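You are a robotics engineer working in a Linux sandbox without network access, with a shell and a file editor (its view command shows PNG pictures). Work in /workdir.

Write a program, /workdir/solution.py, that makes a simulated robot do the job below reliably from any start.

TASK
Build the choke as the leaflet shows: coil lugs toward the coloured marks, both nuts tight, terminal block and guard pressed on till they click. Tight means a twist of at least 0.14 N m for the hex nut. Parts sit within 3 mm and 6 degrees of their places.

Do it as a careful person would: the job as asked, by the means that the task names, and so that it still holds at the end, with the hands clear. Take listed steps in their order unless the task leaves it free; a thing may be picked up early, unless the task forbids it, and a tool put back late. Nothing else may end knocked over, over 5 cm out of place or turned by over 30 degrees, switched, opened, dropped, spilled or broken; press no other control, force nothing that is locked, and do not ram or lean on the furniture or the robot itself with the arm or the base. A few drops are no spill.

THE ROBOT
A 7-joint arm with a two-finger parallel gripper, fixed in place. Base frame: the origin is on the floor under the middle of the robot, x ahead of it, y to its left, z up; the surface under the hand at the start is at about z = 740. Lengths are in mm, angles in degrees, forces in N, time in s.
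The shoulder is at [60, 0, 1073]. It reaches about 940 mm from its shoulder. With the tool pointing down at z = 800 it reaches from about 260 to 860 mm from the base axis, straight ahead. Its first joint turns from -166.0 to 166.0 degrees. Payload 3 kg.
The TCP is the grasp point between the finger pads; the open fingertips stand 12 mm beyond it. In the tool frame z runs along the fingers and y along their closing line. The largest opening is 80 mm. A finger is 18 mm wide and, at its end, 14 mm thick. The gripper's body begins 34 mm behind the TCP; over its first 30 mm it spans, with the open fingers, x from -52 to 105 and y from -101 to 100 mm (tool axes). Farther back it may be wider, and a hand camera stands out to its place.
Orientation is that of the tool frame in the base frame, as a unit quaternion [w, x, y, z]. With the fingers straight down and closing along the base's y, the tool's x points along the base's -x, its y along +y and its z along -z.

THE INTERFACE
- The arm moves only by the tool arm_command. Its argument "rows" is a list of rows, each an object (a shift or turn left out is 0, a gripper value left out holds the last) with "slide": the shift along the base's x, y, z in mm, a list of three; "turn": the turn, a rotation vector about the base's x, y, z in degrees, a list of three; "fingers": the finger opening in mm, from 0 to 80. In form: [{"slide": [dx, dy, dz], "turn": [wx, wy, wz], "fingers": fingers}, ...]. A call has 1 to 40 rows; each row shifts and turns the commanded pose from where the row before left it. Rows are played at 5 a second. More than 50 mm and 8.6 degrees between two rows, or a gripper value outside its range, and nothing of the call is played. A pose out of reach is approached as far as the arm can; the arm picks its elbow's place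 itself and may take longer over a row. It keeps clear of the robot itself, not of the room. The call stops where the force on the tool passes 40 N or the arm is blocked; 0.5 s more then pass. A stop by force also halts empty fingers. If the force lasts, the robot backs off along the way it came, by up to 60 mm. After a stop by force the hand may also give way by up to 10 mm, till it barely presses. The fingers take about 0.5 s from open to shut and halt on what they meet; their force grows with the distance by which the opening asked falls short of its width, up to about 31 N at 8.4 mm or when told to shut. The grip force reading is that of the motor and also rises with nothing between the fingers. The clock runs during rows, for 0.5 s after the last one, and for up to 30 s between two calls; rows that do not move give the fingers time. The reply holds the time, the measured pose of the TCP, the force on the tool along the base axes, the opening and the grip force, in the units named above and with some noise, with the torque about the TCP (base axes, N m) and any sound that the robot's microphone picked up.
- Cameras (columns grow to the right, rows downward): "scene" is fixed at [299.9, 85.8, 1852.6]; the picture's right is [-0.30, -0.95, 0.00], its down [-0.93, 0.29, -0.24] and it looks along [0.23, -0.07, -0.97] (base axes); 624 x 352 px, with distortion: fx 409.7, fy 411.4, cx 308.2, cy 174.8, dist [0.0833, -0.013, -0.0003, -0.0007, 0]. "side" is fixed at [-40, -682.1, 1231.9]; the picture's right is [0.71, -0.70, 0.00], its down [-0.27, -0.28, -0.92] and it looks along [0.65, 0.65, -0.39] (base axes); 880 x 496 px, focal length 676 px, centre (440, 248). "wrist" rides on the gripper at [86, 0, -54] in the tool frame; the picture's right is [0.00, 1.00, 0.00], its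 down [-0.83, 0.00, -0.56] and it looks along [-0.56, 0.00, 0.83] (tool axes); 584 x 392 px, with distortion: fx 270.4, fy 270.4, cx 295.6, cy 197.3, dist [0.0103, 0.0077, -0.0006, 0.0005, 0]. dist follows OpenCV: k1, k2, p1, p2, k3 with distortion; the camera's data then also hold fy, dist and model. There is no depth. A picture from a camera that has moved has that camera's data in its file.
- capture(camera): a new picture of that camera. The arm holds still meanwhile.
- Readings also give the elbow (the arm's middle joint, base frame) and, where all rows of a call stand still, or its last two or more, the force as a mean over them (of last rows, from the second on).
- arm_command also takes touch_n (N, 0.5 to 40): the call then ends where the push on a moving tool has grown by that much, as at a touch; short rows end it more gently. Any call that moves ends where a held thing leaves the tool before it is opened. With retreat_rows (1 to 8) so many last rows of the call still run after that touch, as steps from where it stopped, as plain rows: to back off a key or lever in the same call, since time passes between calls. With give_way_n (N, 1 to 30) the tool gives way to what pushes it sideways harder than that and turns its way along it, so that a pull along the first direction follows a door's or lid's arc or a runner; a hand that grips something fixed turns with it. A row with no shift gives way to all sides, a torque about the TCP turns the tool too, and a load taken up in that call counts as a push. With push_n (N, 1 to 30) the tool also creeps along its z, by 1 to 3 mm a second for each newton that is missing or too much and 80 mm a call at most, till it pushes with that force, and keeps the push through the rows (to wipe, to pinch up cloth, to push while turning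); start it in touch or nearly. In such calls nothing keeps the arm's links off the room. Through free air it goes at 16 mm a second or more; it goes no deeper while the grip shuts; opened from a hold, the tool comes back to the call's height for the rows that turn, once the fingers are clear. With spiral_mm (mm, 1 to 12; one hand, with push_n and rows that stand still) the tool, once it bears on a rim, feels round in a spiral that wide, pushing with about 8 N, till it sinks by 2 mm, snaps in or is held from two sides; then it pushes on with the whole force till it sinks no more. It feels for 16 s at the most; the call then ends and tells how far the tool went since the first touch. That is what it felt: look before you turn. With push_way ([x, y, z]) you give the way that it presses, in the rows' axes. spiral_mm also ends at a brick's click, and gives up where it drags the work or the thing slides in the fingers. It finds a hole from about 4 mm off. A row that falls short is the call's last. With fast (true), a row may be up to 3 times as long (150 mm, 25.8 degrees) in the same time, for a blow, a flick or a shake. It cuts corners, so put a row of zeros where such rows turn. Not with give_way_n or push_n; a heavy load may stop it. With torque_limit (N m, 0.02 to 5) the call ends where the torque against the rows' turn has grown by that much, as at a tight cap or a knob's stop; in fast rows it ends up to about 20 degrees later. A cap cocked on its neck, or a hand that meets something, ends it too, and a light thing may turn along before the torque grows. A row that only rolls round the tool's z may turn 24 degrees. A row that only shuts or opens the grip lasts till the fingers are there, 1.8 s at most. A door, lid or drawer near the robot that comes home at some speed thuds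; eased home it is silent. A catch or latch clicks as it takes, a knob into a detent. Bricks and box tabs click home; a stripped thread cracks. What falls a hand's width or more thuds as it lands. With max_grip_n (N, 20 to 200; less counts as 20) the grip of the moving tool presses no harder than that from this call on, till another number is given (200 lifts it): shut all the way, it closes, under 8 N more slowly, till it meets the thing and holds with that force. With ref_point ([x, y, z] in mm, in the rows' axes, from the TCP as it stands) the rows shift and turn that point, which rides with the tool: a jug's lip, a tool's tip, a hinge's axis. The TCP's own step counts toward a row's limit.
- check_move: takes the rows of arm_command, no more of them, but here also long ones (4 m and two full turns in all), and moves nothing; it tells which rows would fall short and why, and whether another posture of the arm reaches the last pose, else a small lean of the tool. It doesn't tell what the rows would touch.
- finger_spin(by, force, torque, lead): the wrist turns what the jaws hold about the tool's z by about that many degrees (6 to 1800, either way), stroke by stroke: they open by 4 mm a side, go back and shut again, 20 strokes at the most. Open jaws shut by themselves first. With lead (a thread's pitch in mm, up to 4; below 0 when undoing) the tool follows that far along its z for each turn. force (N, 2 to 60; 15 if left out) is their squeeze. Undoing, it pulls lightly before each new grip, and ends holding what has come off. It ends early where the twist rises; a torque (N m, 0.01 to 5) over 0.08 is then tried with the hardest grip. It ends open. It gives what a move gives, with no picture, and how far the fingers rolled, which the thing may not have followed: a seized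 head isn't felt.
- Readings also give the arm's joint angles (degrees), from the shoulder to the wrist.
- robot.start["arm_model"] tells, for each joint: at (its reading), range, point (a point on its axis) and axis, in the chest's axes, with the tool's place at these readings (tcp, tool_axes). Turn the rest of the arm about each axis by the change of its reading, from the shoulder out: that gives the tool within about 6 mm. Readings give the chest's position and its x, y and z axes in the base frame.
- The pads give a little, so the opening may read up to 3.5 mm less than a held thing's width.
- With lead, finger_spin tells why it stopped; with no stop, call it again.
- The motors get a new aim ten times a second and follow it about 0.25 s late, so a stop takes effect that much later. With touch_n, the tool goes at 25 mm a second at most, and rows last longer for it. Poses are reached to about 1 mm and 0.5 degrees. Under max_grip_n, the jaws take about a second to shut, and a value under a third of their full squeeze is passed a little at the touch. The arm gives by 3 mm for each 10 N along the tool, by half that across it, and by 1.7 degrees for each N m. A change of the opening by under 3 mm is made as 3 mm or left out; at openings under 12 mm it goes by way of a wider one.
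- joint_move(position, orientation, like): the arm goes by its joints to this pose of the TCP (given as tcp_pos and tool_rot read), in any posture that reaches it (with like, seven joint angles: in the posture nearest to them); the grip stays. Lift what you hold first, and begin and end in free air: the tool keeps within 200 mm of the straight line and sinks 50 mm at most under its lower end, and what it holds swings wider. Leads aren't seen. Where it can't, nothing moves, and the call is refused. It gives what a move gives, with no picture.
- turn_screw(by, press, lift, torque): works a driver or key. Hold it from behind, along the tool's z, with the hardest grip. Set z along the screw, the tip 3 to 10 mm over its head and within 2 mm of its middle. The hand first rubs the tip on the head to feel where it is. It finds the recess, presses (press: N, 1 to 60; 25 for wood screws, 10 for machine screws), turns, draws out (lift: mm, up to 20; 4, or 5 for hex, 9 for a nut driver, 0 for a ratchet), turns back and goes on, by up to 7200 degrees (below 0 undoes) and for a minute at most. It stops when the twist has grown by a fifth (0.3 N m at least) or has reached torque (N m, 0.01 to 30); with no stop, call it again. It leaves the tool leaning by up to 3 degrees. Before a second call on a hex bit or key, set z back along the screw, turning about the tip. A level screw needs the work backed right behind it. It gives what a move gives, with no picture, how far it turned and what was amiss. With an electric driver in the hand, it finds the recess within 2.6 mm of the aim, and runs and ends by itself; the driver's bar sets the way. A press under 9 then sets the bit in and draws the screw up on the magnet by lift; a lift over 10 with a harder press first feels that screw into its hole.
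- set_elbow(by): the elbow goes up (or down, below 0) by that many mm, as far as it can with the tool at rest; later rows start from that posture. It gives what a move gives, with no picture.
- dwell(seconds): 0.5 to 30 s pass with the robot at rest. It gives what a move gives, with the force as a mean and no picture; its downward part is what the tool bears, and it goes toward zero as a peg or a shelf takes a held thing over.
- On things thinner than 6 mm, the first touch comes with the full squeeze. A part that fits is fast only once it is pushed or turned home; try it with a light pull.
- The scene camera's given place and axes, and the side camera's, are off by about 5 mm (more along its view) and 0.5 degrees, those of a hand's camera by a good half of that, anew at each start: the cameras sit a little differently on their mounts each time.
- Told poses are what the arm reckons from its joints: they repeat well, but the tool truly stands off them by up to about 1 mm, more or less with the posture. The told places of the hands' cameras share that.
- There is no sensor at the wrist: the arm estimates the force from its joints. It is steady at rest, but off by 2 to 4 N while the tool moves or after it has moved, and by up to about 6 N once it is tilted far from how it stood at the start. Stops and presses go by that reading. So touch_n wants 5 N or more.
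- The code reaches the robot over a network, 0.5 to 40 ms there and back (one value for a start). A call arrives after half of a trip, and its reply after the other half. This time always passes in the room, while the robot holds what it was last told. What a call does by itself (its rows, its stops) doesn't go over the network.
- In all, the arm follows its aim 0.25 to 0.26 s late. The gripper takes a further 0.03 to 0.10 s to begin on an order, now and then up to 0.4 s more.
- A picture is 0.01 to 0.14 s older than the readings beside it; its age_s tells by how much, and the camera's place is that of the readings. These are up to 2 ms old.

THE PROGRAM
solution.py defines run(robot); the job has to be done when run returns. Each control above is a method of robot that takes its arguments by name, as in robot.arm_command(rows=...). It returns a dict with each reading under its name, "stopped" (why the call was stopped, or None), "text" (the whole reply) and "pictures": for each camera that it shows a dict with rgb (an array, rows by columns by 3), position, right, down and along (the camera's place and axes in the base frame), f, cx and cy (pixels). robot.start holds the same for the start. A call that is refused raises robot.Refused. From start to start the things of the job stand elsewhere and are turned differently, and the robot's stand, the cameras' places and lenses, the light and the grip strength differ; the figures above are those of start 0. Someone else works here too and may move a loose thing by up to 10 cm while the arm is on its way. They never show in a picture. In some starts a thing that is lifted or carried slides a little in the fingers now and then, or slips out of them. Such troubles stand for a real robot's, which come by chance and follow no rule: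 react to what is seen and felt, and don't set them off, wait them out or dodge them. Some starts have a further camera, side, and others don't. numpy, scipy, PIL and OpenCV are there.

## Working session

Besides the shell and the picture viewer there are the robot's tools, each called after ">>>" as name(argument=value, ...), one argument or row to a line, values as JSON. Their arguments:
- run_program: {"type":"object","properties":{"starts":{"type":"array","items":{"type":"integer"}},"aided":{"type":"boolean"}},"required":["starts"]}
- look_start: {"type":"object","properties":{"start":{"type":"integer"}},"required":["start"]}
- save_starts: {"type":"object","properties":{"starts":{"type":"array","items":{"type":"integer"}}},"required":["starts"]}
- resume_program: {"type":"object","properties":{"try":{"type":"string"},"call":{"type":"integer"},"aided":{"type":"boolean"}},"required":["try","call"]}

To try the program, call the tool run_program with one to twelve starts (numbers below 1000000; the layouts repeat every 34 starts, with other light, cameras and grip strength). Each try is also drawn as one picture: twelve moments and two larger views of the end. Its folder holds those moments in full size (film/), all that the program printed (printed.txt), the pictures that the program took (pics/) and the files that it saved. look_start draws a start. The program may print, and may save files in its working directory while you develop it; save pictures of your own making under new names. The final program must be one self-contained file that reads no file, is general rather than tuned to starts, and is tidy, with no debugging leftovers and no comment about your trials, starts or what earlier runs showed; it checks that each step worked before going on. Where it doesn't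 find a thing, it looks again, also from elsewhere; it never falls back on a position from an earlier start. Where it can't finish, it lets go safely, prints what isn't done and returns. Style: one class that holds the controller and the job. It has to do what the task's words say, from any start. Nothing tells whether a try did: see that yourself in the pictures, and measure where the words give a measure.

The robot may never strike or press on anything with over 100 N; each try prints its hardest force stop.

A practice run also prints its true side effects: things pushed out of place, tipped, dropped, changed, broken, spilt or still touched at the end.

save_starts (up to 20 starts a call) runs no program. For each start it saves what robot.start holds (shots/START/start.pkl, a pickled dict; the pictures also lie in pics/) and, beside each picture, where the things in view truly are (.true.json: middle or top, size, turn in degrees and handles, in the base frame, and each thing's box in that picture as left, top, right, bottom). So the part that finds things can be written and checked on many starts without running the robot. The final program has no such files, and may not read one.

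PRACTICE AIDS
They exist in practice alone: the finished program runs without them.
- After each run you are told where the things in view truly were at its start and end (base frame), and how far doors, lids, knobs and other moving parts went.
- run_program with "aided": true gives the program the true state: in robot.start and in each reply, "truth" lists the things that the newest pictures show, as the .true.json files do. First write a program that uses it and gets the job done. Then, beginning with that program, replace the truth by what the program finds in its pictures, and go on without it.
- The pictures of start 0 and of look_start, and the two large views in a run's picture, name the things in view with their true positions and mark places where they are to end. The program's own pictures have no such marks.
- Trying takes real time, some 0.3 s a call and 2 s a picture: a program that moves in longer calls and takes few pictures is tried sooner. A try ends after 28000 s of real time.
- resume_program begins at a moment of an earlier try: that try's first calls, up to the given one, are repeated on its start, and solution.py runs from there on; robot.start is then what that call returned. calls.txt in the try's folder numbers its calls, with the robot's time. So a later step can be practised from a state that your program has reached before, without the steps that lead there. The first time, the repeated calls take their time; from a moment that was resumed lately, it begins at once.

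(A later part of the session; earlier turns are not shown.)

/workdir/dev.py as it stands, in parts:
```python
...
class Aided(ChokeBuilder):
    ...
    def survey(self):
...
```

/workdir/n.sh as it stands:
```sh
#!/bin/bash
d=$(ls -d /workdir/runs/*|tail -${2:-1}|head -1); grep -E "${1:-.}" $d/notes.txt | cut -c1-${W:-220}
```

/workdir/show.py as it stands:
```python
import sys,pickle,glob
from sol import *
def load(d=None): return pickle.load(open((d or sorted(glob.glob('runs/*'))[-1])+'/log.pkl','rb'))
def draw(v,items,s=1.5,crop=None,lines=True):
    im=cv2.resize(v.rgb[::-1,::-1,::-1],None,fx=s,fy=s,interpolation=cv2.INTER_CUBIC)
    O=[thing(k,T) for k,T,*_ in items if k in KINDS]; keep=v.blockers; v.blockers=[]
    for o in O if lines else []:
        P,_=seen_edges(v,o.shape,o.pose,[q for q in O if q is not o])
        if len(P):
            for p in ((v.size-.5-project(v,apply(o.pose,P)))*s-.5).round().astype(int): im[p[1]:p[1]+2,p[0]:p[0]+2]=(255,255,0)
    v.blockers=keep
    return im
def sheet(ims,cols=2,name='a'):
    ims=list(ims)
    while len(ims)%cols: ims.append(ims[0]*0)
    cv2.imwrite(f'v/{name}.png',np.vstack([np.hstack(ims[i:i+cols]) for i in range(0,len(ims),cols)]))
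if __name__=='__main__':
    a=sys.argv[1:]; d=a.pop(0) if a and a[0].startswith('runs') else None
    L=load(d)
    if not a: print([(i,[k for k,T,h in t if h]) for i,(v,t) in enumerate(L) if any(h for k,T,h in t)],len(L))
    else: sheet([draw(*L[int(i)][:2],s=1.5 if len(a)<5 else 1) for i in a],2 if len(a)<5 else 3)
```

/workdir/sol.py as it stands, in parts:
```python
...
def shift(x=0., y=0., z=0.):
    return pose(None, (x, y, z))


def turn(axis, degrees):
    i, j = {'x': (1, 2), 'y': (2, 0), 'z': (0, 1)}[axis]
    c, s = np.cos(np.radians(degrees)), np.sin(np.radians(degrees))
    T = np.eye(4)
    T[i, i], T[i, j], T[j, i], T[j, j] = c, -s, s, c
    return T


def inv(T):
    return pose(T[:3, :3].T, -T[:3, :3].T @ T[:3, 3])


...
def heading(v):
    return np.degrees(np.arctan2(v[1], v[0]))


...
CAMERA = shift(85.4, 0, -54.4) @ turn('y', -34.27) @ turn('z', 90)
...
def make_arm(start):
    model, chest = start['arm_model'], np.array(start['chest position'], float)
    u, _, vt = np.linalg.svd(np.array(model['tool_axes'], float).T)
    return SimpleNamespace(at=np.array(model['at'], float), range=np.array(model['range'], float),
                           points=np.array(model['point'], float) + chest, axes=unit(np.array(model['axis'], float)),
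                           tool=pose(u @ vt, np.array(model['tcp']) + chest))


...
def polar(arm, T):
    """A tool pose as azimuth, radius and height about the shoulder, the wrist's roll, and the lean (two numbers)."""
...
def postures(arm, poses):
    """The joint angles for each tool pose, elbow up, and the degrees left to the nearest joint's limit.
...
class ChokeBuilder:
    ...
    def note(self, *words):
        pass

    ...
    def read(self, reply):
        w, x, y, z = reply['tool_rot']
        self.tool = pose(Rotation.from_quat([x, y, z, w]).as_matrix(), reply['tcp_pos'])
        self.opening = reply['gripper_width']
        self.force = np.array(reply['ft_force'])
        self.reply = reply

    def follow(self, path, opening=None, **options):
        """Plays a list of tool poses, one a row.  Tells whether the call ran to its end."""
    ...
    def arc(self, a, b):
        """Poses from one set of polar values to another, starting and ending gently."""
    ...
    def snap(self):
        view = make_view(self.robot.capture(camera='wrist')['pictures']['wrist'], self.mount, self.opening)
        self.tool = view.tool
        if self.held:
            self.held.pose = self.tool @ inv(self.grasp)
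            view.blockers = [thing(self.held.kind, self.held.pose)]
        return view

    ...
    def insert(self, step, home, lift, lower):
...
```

View /workdir/v/a.png

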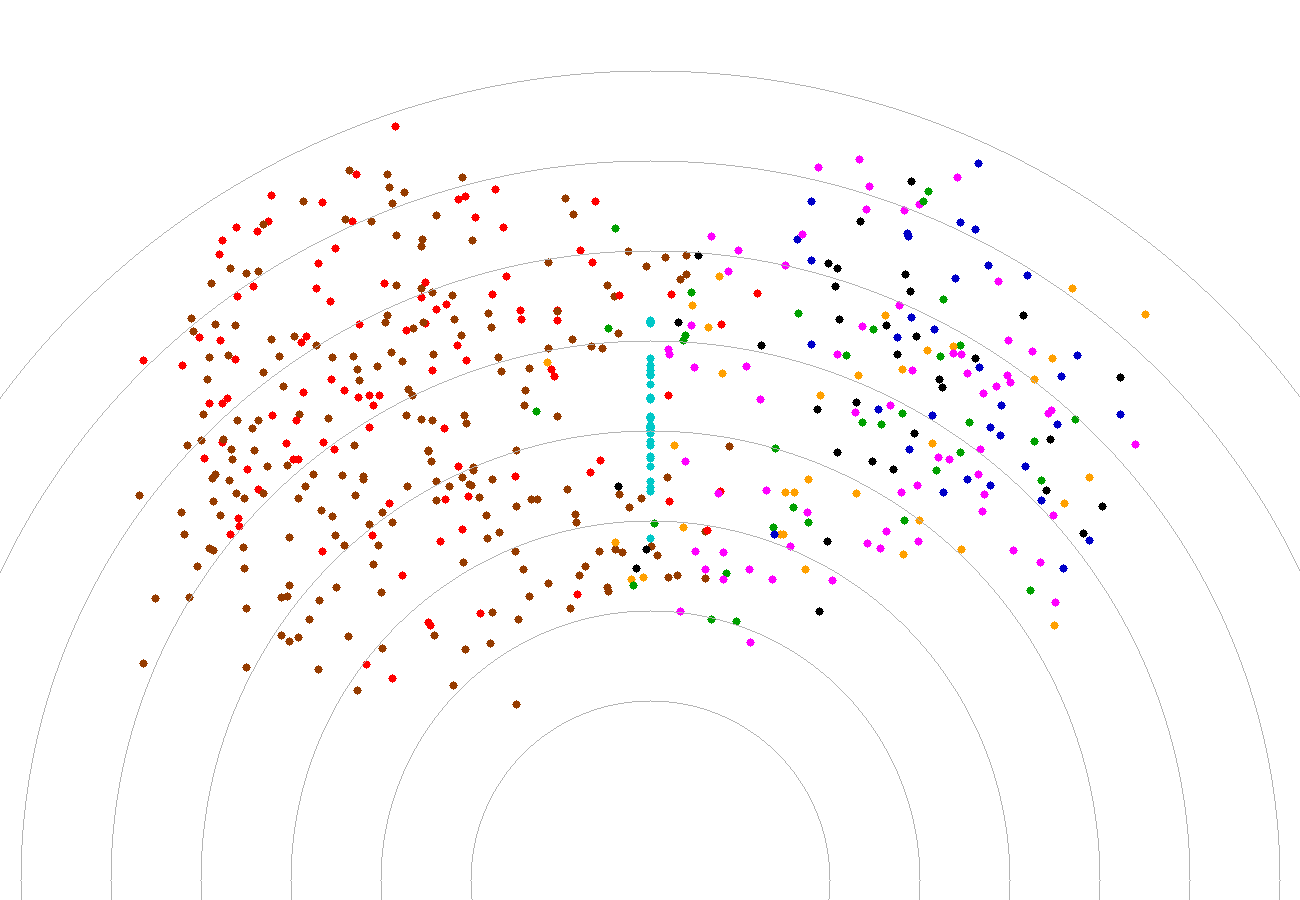

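```bash
cd /workdir; cat > solution.py <<'E'
import sys; sys.path.insert(0,'/workdir')
from dev import *
import os
def run(robot):
    b=Aided(robot); b.out=open('notes.txt','w'); b.log=[]
    truth=robot.start['truth']
    c=[t for t in truth if 'core' in t['name']][0]; az=heading(np.array(c['centre'])-(60,0,0)); a0=polar(b.arm,b.tool)[0]
    az=a0+round((az-a0)/22)*22
    s=1 if a0>az else -1
    def P(a,r,tilt): return shift(60,0,740+335)@turn('z',a)@shift(r)@turn('y',tilt)@turn('z',90)@turn('x',180)@inv(CAMERA)
    plan=[(az+s*d,470,19) for d in (48,16,-16,-48)]+[(az+s*d,700,0) for d in (-44,-22,0,22,44)]
    for a,r,t in plan:
        T=P(a,r,t); ok=b.follow(b.arc(polar(b.arm,b.aim),polar(b.arm,T))); b.note(ok,polar(b.arm,T),b.reply['joint angles'],postures(b.arm,[T])[0]); b.snap()
    pickle.dump(([v for v,t in b.log],robot.start),open('survey.pkl','wb'))
E
python3 -c "
from sol import *
import pickle
arm=make_arm(pickle.load(open('shots/0/start.pkl','rb')))
def P(a,r,tilt): return shift(60,0,740+335)@turn('z',a)@shift(r)@turn('y',tilt)@turn('z',90)@turn('x',180)@inv(CAMERA)
for r,t in ((470,19),(700,0)):
    T=P(0,r,t); print(T.round(2),(T@CAMERA).round(2),polar(arm,T),postures(arm,[T]))
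"
```

```text
[[-6.0000e-01  0.0000e+00 -8.0000e-01  5.3747e+02]
 [ 0.0000e+00  1.0000e+00  0.0000e+00 -0.0000e+00]
 [ 8.0000e-01 -0.0000e+00 -6.0000e-01  9.7402e+02]
 [ 0.0000e+00  0.0000e+00  0.0000e+00  1.0000e+00]] [[ 0.000e+00  9.500e-01 -3.300e-01  5.300e+02]
 [ 1.000e+00 -0.000e+00 -0.000e+00  0.000e+00]
 [-0.000e+00 -3.300e-01 -9.500e-01  1.075e+03]
 [ 0.000e+00  0.000e+00  0.000e+00  1.000e+00]] [-5.86840185e-16  4.77573466e+02  9.74021451e+02  0.00000000e+00
  4.03782443e-15  5.32700000e+01] (array([[ 1.31637805e-03,  2.88047582e+01, -1.14789311e-04,
         9.44964075e+01,  3.90580543e-03,  1.09971118e+02,
         4.28072517e-03]]), array([66.49640751]))
[[-8.3000e-01  0.0000e+00 -5.6000e-01  7.9994e+02]
 [ 0.0000e+00  1.0000e+00  0.0000e+00 -0.0000e+00]
 [ 5.6000e-01  0.0000e+00 -8.3000e-01  9.8196e+02]
 [ 0.0000e+00  0.0000e+00  0.0000e+00  1.0000e+00]] [[ 0.000e+00  1.000e+00  0.000e+00  7.600e+02]
 [ 1.000e+00 -0.000e+00 -0.000e+00  0.000e+00]
 [-0.000e+00  0.000e+00 -1.000e+00  1.075e+03]
 [ 0.000e+00  0.000e+00  0.000e+00  1.000e+00]] [-3.78707444e-16  7.40041700e+02  9.81956029e+02  0.00000000e+00
  3.97035044e-15  3.42700000e+01] (array([[ 1.92204040e-02,  6.68288091e+01, -6.93356756e-02,
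         2.50000000e+01,  6.00534729e-02,  1.20409721e+02,
        -1.49633252e-02]]), array([-10.]))
```

```bash
cd /workdir; python3 - <<'E'
s=open('solution.py').read()
s=s.replace("shift(60,0,740+335)@turn('z',a)@shift(r)@turn('y',tilt)@turn('z',90)","shift(60,0,740+335)@turn('z',a)@shift(r)@turn('y',-tilt)@turn('z',-90)")
s=s.replace("plan=[(az+s*d,470,19) for d in (48,16,-16,-48)]+[(az+s*d,700,0) for d in (-44,-22,0,22,44)]","R=np.hypot(c['centre'][0]-60,c['centre'][1])\n    plan=[(az+s*d,460,0) for d in (50,25,0,-25,-50)]+[(az+s*d,max(R+170,640),8) for d in (-44,-22,0,22,44)]")
s=s.replace("az=a0+round((az-a0)/22)*22","az=a0+round((az-a0)/25)*25")
open('solution.py','w').write(s)
E
python3 -c "
from sol import *
import pickle
np.set_printoptions(suppress=True,precision=2)
arm=make_arm(pickle.load(open('shots/0/start.pkl','rb')))
def P(a,r,tilt): return shift(60,0,740+335)@turn('z',a)@shift(r)@turn('y',-tilt)@turn('z',-90)@turn('x',180)@inv(CAMERA)
for r,t in ((460,0),(640,8),(790,8)):
    T=P(0,r,t); print((T@CAMERA)[:3,2],polar(arm,T),postures(arm,[T]))
"
```

```text
[-0. -0. -1.] [ -0.   420.16 981.96 180.    -0.   -34.27] (array([[   0.02,  -19.64,   -0.02,  170.43,    0.05,   -5.06, -180.05]]), array([3.57]))
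[ 0.14 -0.   -0.99] [ -0.   613.5  977.3  180.    -0.   -42.27] (array([[  -0.04,   12.25,    0.03,  138.13,   -0.02,  -12.65, -179.99]]), array([20.35]))
[ 0.14 -0.   -0.99] [ -0.   763.5  977.3  180.    -0.   -42.27] (array([[  -0.01,   32.07,    0.01,  105.13,    0.02,    0.53, -180.02]]), array([28.98]))
```

>>> run_program(
  starts=[0,8,14,22],
  aided=true,
)

```text
start 0: the program ran to its end; ended at 22 s after 20 calls; force stops 0; side effects: none; picture: runs/014_start0/film.png
truly, at the start (base frame, mm): choke core middle [562.0, -36.0, 808.0], turned -95.0 degrees; insulating collar middle [515.0, 238.0, 752.0], turned -23.0 degrees; insulating collar middle [710.0, -7.0, 744.0], turned -35.0 degrees; choke coil middle [573.0, 368.0, 771.0], turned 147.0 degrees; insulating collar middle [531.0, 163.0, 752.0], turned 11.0 degrees; insulating collar middle [409.0, 324.0, 748.0], turned 14.0 degrees; choke coil middle [749.0, 392.0, 767.0], turned -153.0 degrees; insulating collar middle [425.0, 4.0, 744.0], turned -130.0 degrees; insulating collar middle [699.0, 249.0, 752.0], turned 122.0 degrees; choke coil middle [670.0, -123.0, 763.0], turned 159.0 degrees; iron yoke middle [813.0, -345.0, 751.0], turned 120.0 degrees; clamp bar middle [663.0, -335.0, 755.0], turned -91.0 degrees; hex nut middle [604.0, -331.0, 754.0], turned -14.0 degrees; hex nut middle [596.0, -392.0, 754.0], turned 98.0 degrees; terminal block middle [491.0, -350.0, 760.0], turned 3.0 degrees; terminal guard middle [472.0, -260.0, 755.0], turned -91.0 degrees
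truly, at the end (base frame, mm): choke core middle [562.0, -36.0, 808.0], turned -95.0 degrees; insulating collar middle [515.0, 238.0, 752.0], turned -23.0 degrees; insulating collar middle [710.0, -7.0, 744.0], turned -35.0 degrees; choke coil middle [573.0, 368.0, 771.0], turned 147.0 degrees; insulating collar middle [531.0, 163.0, 752.0], turned 11.0 degrees; insulating collar middle [409.0, 324.0, 748.0], turned 14.0 degrees; choke coil middle [749.0, 392.0, 767.0], turned -153.0 degrees; insulating collar middle [425.0, 4.0, 744.0], turned -130.0 degrees; insulating collar middle [699.0, 249.0, 752.0], turned 122.0 degrees; choke coil middle [670.0, -123.0, 763.0], turned 159.0 degrees; iron yoke middle [813.0, -345.0, 751.0], turned 120.0 degrees; clamp bar middle [663.0, -335.0, 755.0], turned -91.0 degrees; hex nut middle [604.0, -331.0, 754.0], turned -14.0 degrees; hex nut middle [596.0, -392.0, 754.0], turned 98.0 degrees; terminal block middle [491.0, -350.0, 760.0], turned 3.0 degrees; terminal guard middle [472.0, -260.0, 755.0], turned -91.0 degrees

start 8: the program ran to its end; ended at 24 s after 20 calls; force stops 0; side effects: none; picture: runs/014_start8/film.png
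truly, at the start (base frame, mm): choke core middle [403.0, 382.0, 808.0], turned -45.0 degrees; insulating collar middle [67.0, 581.0, 751.0], turned 156.0 degrees; insulating collar middle [277.0, 818.0, 752.0], turned 0.0 degrees; choke coil middle [188.0, 609.0, 771.0], turned 49.0 degrees; insulating collar middle [84.0, 759.0, 744.0], turned 58.0 degrees; insulating collar middle [320.0, 323.0, 744.0], turned -158.0 degrees; choke coil middle [513.0, 468.0, 763.0], turned 89.0 degrees; insulating collar middle [262.0, 662.0, 752.0], turned -106.0 degrees; insulating collar middle [165.0, 472.0, 752.0], turned -140.0 degrees; choke coil middle [365.0, 601.0, 771.0], turned 134.0 degrees; iron yoke middle [677.0, 28.0, 752.0], turned -139.0 degrees; clamp bar middle [821.0, 220.0, 755.0], turned -41.0 degrees; hex nut middle [693.0, 290.0, 754.0], turned 148.0 degrees; hex nut middle [785.0, 0.0, 746.0], turned -6.0 degrees; terminal block middle [663.0, 141.0, 760.0], turned -178.0 degrees; terminal guard middle [560.0, 274.0, 755.0], turned -144.0 degrees
truly, at the end (base frame, mm): choke core middle [403.0, 382.0, 808.0], turned -45.0 degrees; insulating collar middle [67.0, 581.0, 751.0], turned 156.0 degrees; insulating collar middle [277.0, 818.0, 752.0], turned 0.0 degrees; choke coil middle [188.0, 609.0, 771.0], turned 49.0 degrees; insulating collar middle [84.0, 759.0, 744.0], turned 58.0 degrees; insulating collar middle [320.0, 323.0, 744.0], turned -158.0 degrees; choke coil middle [513.0, 468.0, 763.0], turned 89.0 degrees; insulating collar middle [262.0, 662.0, 752.0], turned -106.0 degrees; insulating collar middle [165.0, 472.0, 752.0], turned -140.0 degrees; choke coil middle [365.0, 601.0, 771.0], turned 134.0 degrees; iron yoke middle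 [677.0, 28.0, 752.0], turned -139.0 degrees; clamp bar middle [821.0, 220.0, 755.0], turned -41.0 degrees; hex nut middle [693.0, 290.0, 754.0], turned 148.0 degrees; hex nut middle [785.0, 0.0, 746.0], turned -6.0 degrees; terminal block middle [663.0, 141.0, 760.0], turned -178.0 degrees; terminal guard middle [560.0, 274.0, 755.0], turned -144.0 degrees

start 14: the program ran to its end; ended at 26 s after 20 calls; force stops 0; side effects: none; picture: runs/014_start14/film.png
truly, at the start (base frame, mm): choke core middle [421.0, -118.0, 808.0], turned 168.0 degrees; insulating collar middle [361.0, 243.0, 752.0], turned -141.0 degrees; insulating collar middle [489.0, 183.0, 752.0], turned -70.0 degrees; choke coil middle [635.0, 140.0, 767.0], turned 80.0 degrees; insulating collar middle [291.0, 80.0, 749.0], turned 117.0 degrees; insulating collar middle [604.0, -31.0, 744.0], turned -83.0 degrees; choke coil middle [626.0, 226.0, 769.0], turned -122.0 degrees; insulating collar middle [453.0, 269.0, 752.0], turned 36.0 degrees; insulating collar middle [528.0, 425.0, 744.0], turned 128.0 degrees; choke coil middle [527.0, 59.0, 769.0], turned -111.0 degrees; iron yoke middle [639.0, -222.0, 757.0], turned -101.0 degrees; clamp bar middle [685.0, -377.0, 753.0], turned 164.0 degrees; hex nut middle [483.0, -378.0, 754.0], turned -148.0 degrees; hex nut middle [401.0, -461.0, 754.0], turned 35.0 degrees; terminal block middle [390.0, -557.0, 752.0], turned 168.0 degrees; terminal guard middle [570.0, -252.0, 755.0], turned 79.0 degrees
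truly, at the end (base frame, mm): choke core middle [421.0, -118.0, 808.0], turned 168.0 degrees; insulating collar middle [361.0, 243.0, 752.0], turned -141.0 degrees; insulating collar middle [489.0, 183.0, 752.0], turned -70.0 degrees; choke coil middle [635.0, 140.0, 767.0], turned 80.0 degrees; insulating collar middle [291.0, 80.0, 749.0], turned 117.0 degrees; insulating collar middle [604.0, -31.0, 744.0], turned -83.0 degrees; choke coil middle [626.0, 226.0, 769.0], turned -122.0 degrees; insulating collar middle [453.0, 269.0, 752.0], turned 36.0 degrees; insulating collar middle [528.0, 425.0, 744.0], turned 128.0 degrees; choke coil middle [527.0, 59.0, 769.0], turned -111.0 degrees; iron yoke middle [639.0, -222.0, 757.0], turned -101.0 degrees; clamp bar middle [685.0, -377.0, 753.0], turned 164.0 degrees; hex nut middle [483.0, -378.0, 754.0], turned -148.0 degrees; hex nut middle [401.0, -461.0, 754.0], turned 35.0 degrees; terminal block middle [390.0, -557.0, 752.0], turned 168.0 degrees; terminal guard middle [570.0, -252.0, 755.0], turned 79.0 degrees

start 22: the program ran to its end; ended at 23 s after 20 calls; force stops 0; side effects: none; picture: runs/014_start22/film.png
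truly, at the start (base frame, mm): choke core middle [421.0, 285.0, 808.0], turned 32.0 degrees; insulating collar middle [69.0, 517.0, 752.0], turned -148.0 degrees; insulating collar middle [295.0, 436.0, 752.0], turned -160.0 degrees; choke coil middle [323.0, 813.0, 763.0], turned -148.0 degrees; insulating collar middle [112.0, 627.0, 752.0], turned -68.0 degrees; insulating collar middle [472.0, 750.0, 744.0], turned -23.0 degrees; choke coil middle [172.0, 712.0, 768.0], turned -148.0 degrees; insulating collar middle [423.0, 457.0, 744.0], turned -148.0 degrees; insulating collar middle [593.0, 451.0, 744.0], turned 151.0 degrees; choke coil middle [427.0, 607.0, 768.0], turned 26.0 degrees; iron yoke middle [603.0, 271.0, 752.0], turned -148.0 degrees; clamp bar middle [851.0, 164.0, 755.0], turned -70.0 degrees; hex nut middle [728.0, 312.0, 754.0], turned -163.0 degrees; hex nut middle [480.0, 167.0, 747.0], turned 23.0 degrees; terminal block middle [653.0, 190.0, 760.0], turned -57.0 degrees; terminal guard middle [734.0, 103.0, 755.0], turned 62.0 degrees
truly, at the end (base frame, mm): choke core middle [421.0, 285.0, 808.0], turned 32.0 degrees; insulating collar middle [69.0, 517.0, 752.0], turned -148.0 degrees; insulating collar middle [295.0, 436.0, 752.0], turned -160.0 degrees; choke coil middle [323.0, 813.0, 763.0], turned -148.0 degrees; insulating collar middle [112.0, 627.0, 752.0], turned -68.0 degrees; insulating collar middle [472.0, 750.0, 744.0], turned -23.0 degrees; choke coil middle [172.0, 712.0, 768.0], turned -148.0 degrees; insulating collar middle [423.0, 457.0, 744.0], turned -148.0 degrees; insulating collar middle [593.0, 451.0, 744.0], turned 151.0 degrees; choke coil middle [427.0, 607.0, 768.0], turned 26.0 degrees; iron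 yoke middle [603.0, 271.0, 752.0], turned -148.0 degrees; clamp bar middle [851.0, 164.0, 755.0], turned -70.0 degrees; hex nut middle [728.0, 312.0, 754.0], turned -163.0 degrees; hex nut middle [480.0, 167.0, 747.0], turned 23.0 degrees; terminal block middle [653.0, 190.0, 760.0], turned -57.0 degrees; terminal guard middle [734.0, 103.0, 755.0], turned 62.0 degrees
```

```bash
cd /workdir; ./n.sh; python3 - <<'E'
from show import *
d=sorted(glob.glob('runs/*_start22'))[-1]
V,st=pickle.load(open(d+'/survey.pkl','rb'))
sheet([v.rgb[...,::-1] for v in V]+[st['pictures']['wrist']['rgb'][...,::-1]],3)
E
```

```text
6 True [  6.49 420.07 981.96 179.99  -0.01 -34.27] [25.7, -19.4, -34.3, 162.5, -74.0, 1.5, -123.3] [[   6.46  -19.65    0.02  170.43   -0.07   -5.05 -179.93]]
8 True [ 31.49 420.11 981.96 179.99  -0.01 -34.27] [42.6, -18.2, -26.0, 163.6, -67.4, -1.2, -128.1] [[  31.46  -19.64    0.02  170.42   -0.06   -5.05 -179.94]]
9 True [ 56.48 420.14 981.96 179.99  -0.   -34.27] [63.3, -18.1, -20.7, 164.7, -60.8, -2.2, -133.6] [[  56.46  -19.64    0.01  170.42   -0.04   -5.05 -179.96]]
11 True [ 81.48 420.16 981.96 180.    -0.   -34.27] [85.6, -18.1, -17.5, 165.7, -55.5, -3.2, -137.6] [[  81.47  -19.64    0.    170.41   -0.01   -5.05 -179.99]]
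13 True [106.47 420.15 981.96 180.     0.   -34.27] [109.4, -18.1, -15.6, 166.2, -51.8, -3.5, -140.8] [[ 106.48  -19.64   -0.    170.41    0.02   -5.05 -180.02]]
15 True [100.47 656.89 977.3  180.     0.   -42.27] [77.4, 20.3, 14.9, 119.7, -75.0, -2.4, -115.4] [[ 100.47   17.72    0.    129.37   -0.     -9.37 -180.  ]]
17 True [ 78.48 656.89 977.3  180.    -0.   -42.27] [62.2, 19.9, 7.4, 119.8, -73.7, -4.8, -114.8] [[  78.48   17.72   -0.01  129.37   -0.01   -9.37 -179.99]]
19 True [ 56.48 656.87 977.3  180.    -0.   -42.27] [47.7, 19.6, -0.4, 120.7, -68.5, -6.8, -118.3] [[  56.5    17.72   -0.03  129.38   -0.02   -9.37 -179.98]]
22 True [ 34.48 656.85 977.3  179.99  -0.01 -42.27] [25.1, 19.3, 0.7, 121.9, -62.6, -6.7, -124.1] [[  34.51   17.72   -0.04  129.38   -0.03   -9.37 -179.97]]
24 True [ 12.48 656.81 977.3  179.99  -0.01 -42.27] [5.4, 19.2, -1.7, 122.5, -60.2, -7.4, -126.1] [[  12.51   17.71   -0.04  129.39   -0.03   -9.37 -179.96]]
```

View /workdir/v/a.png

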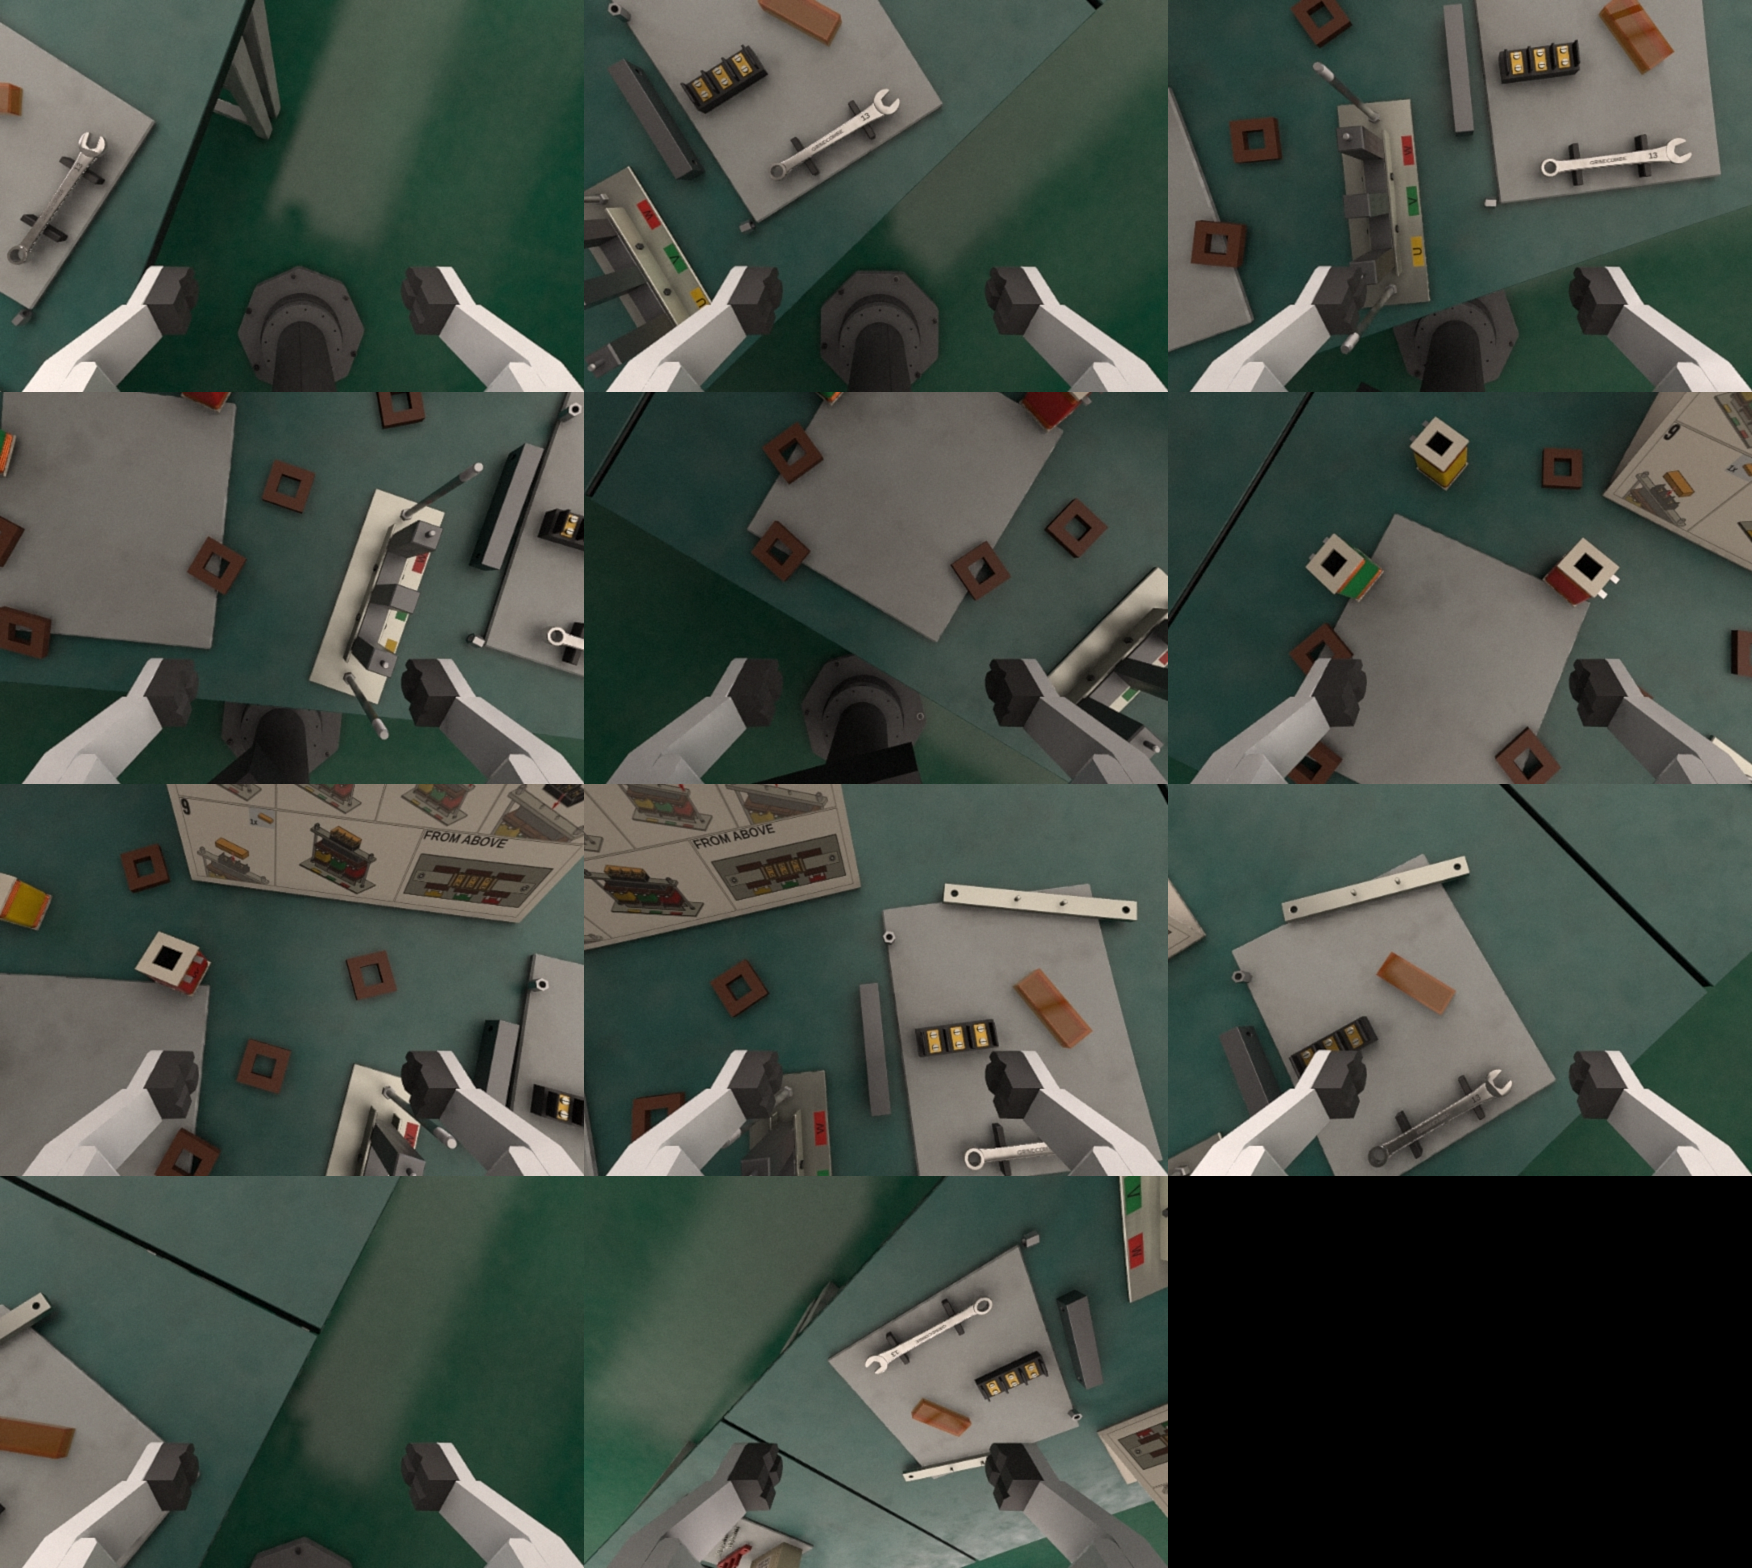

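```bash
cd /workdir
python3 - <<'E'
s=open('solution.py').read()
s=s.replace("turn('z',-90)","turn('z',90)").replace("460,0)","370,12)").replace("max(R+170,640),8","max(R+110,580),16")
open('solution.py','w').write(s); open('surv.py','w').write(s)
E
rm -rf runs/014_*/pics
```

```text
(no output)
```

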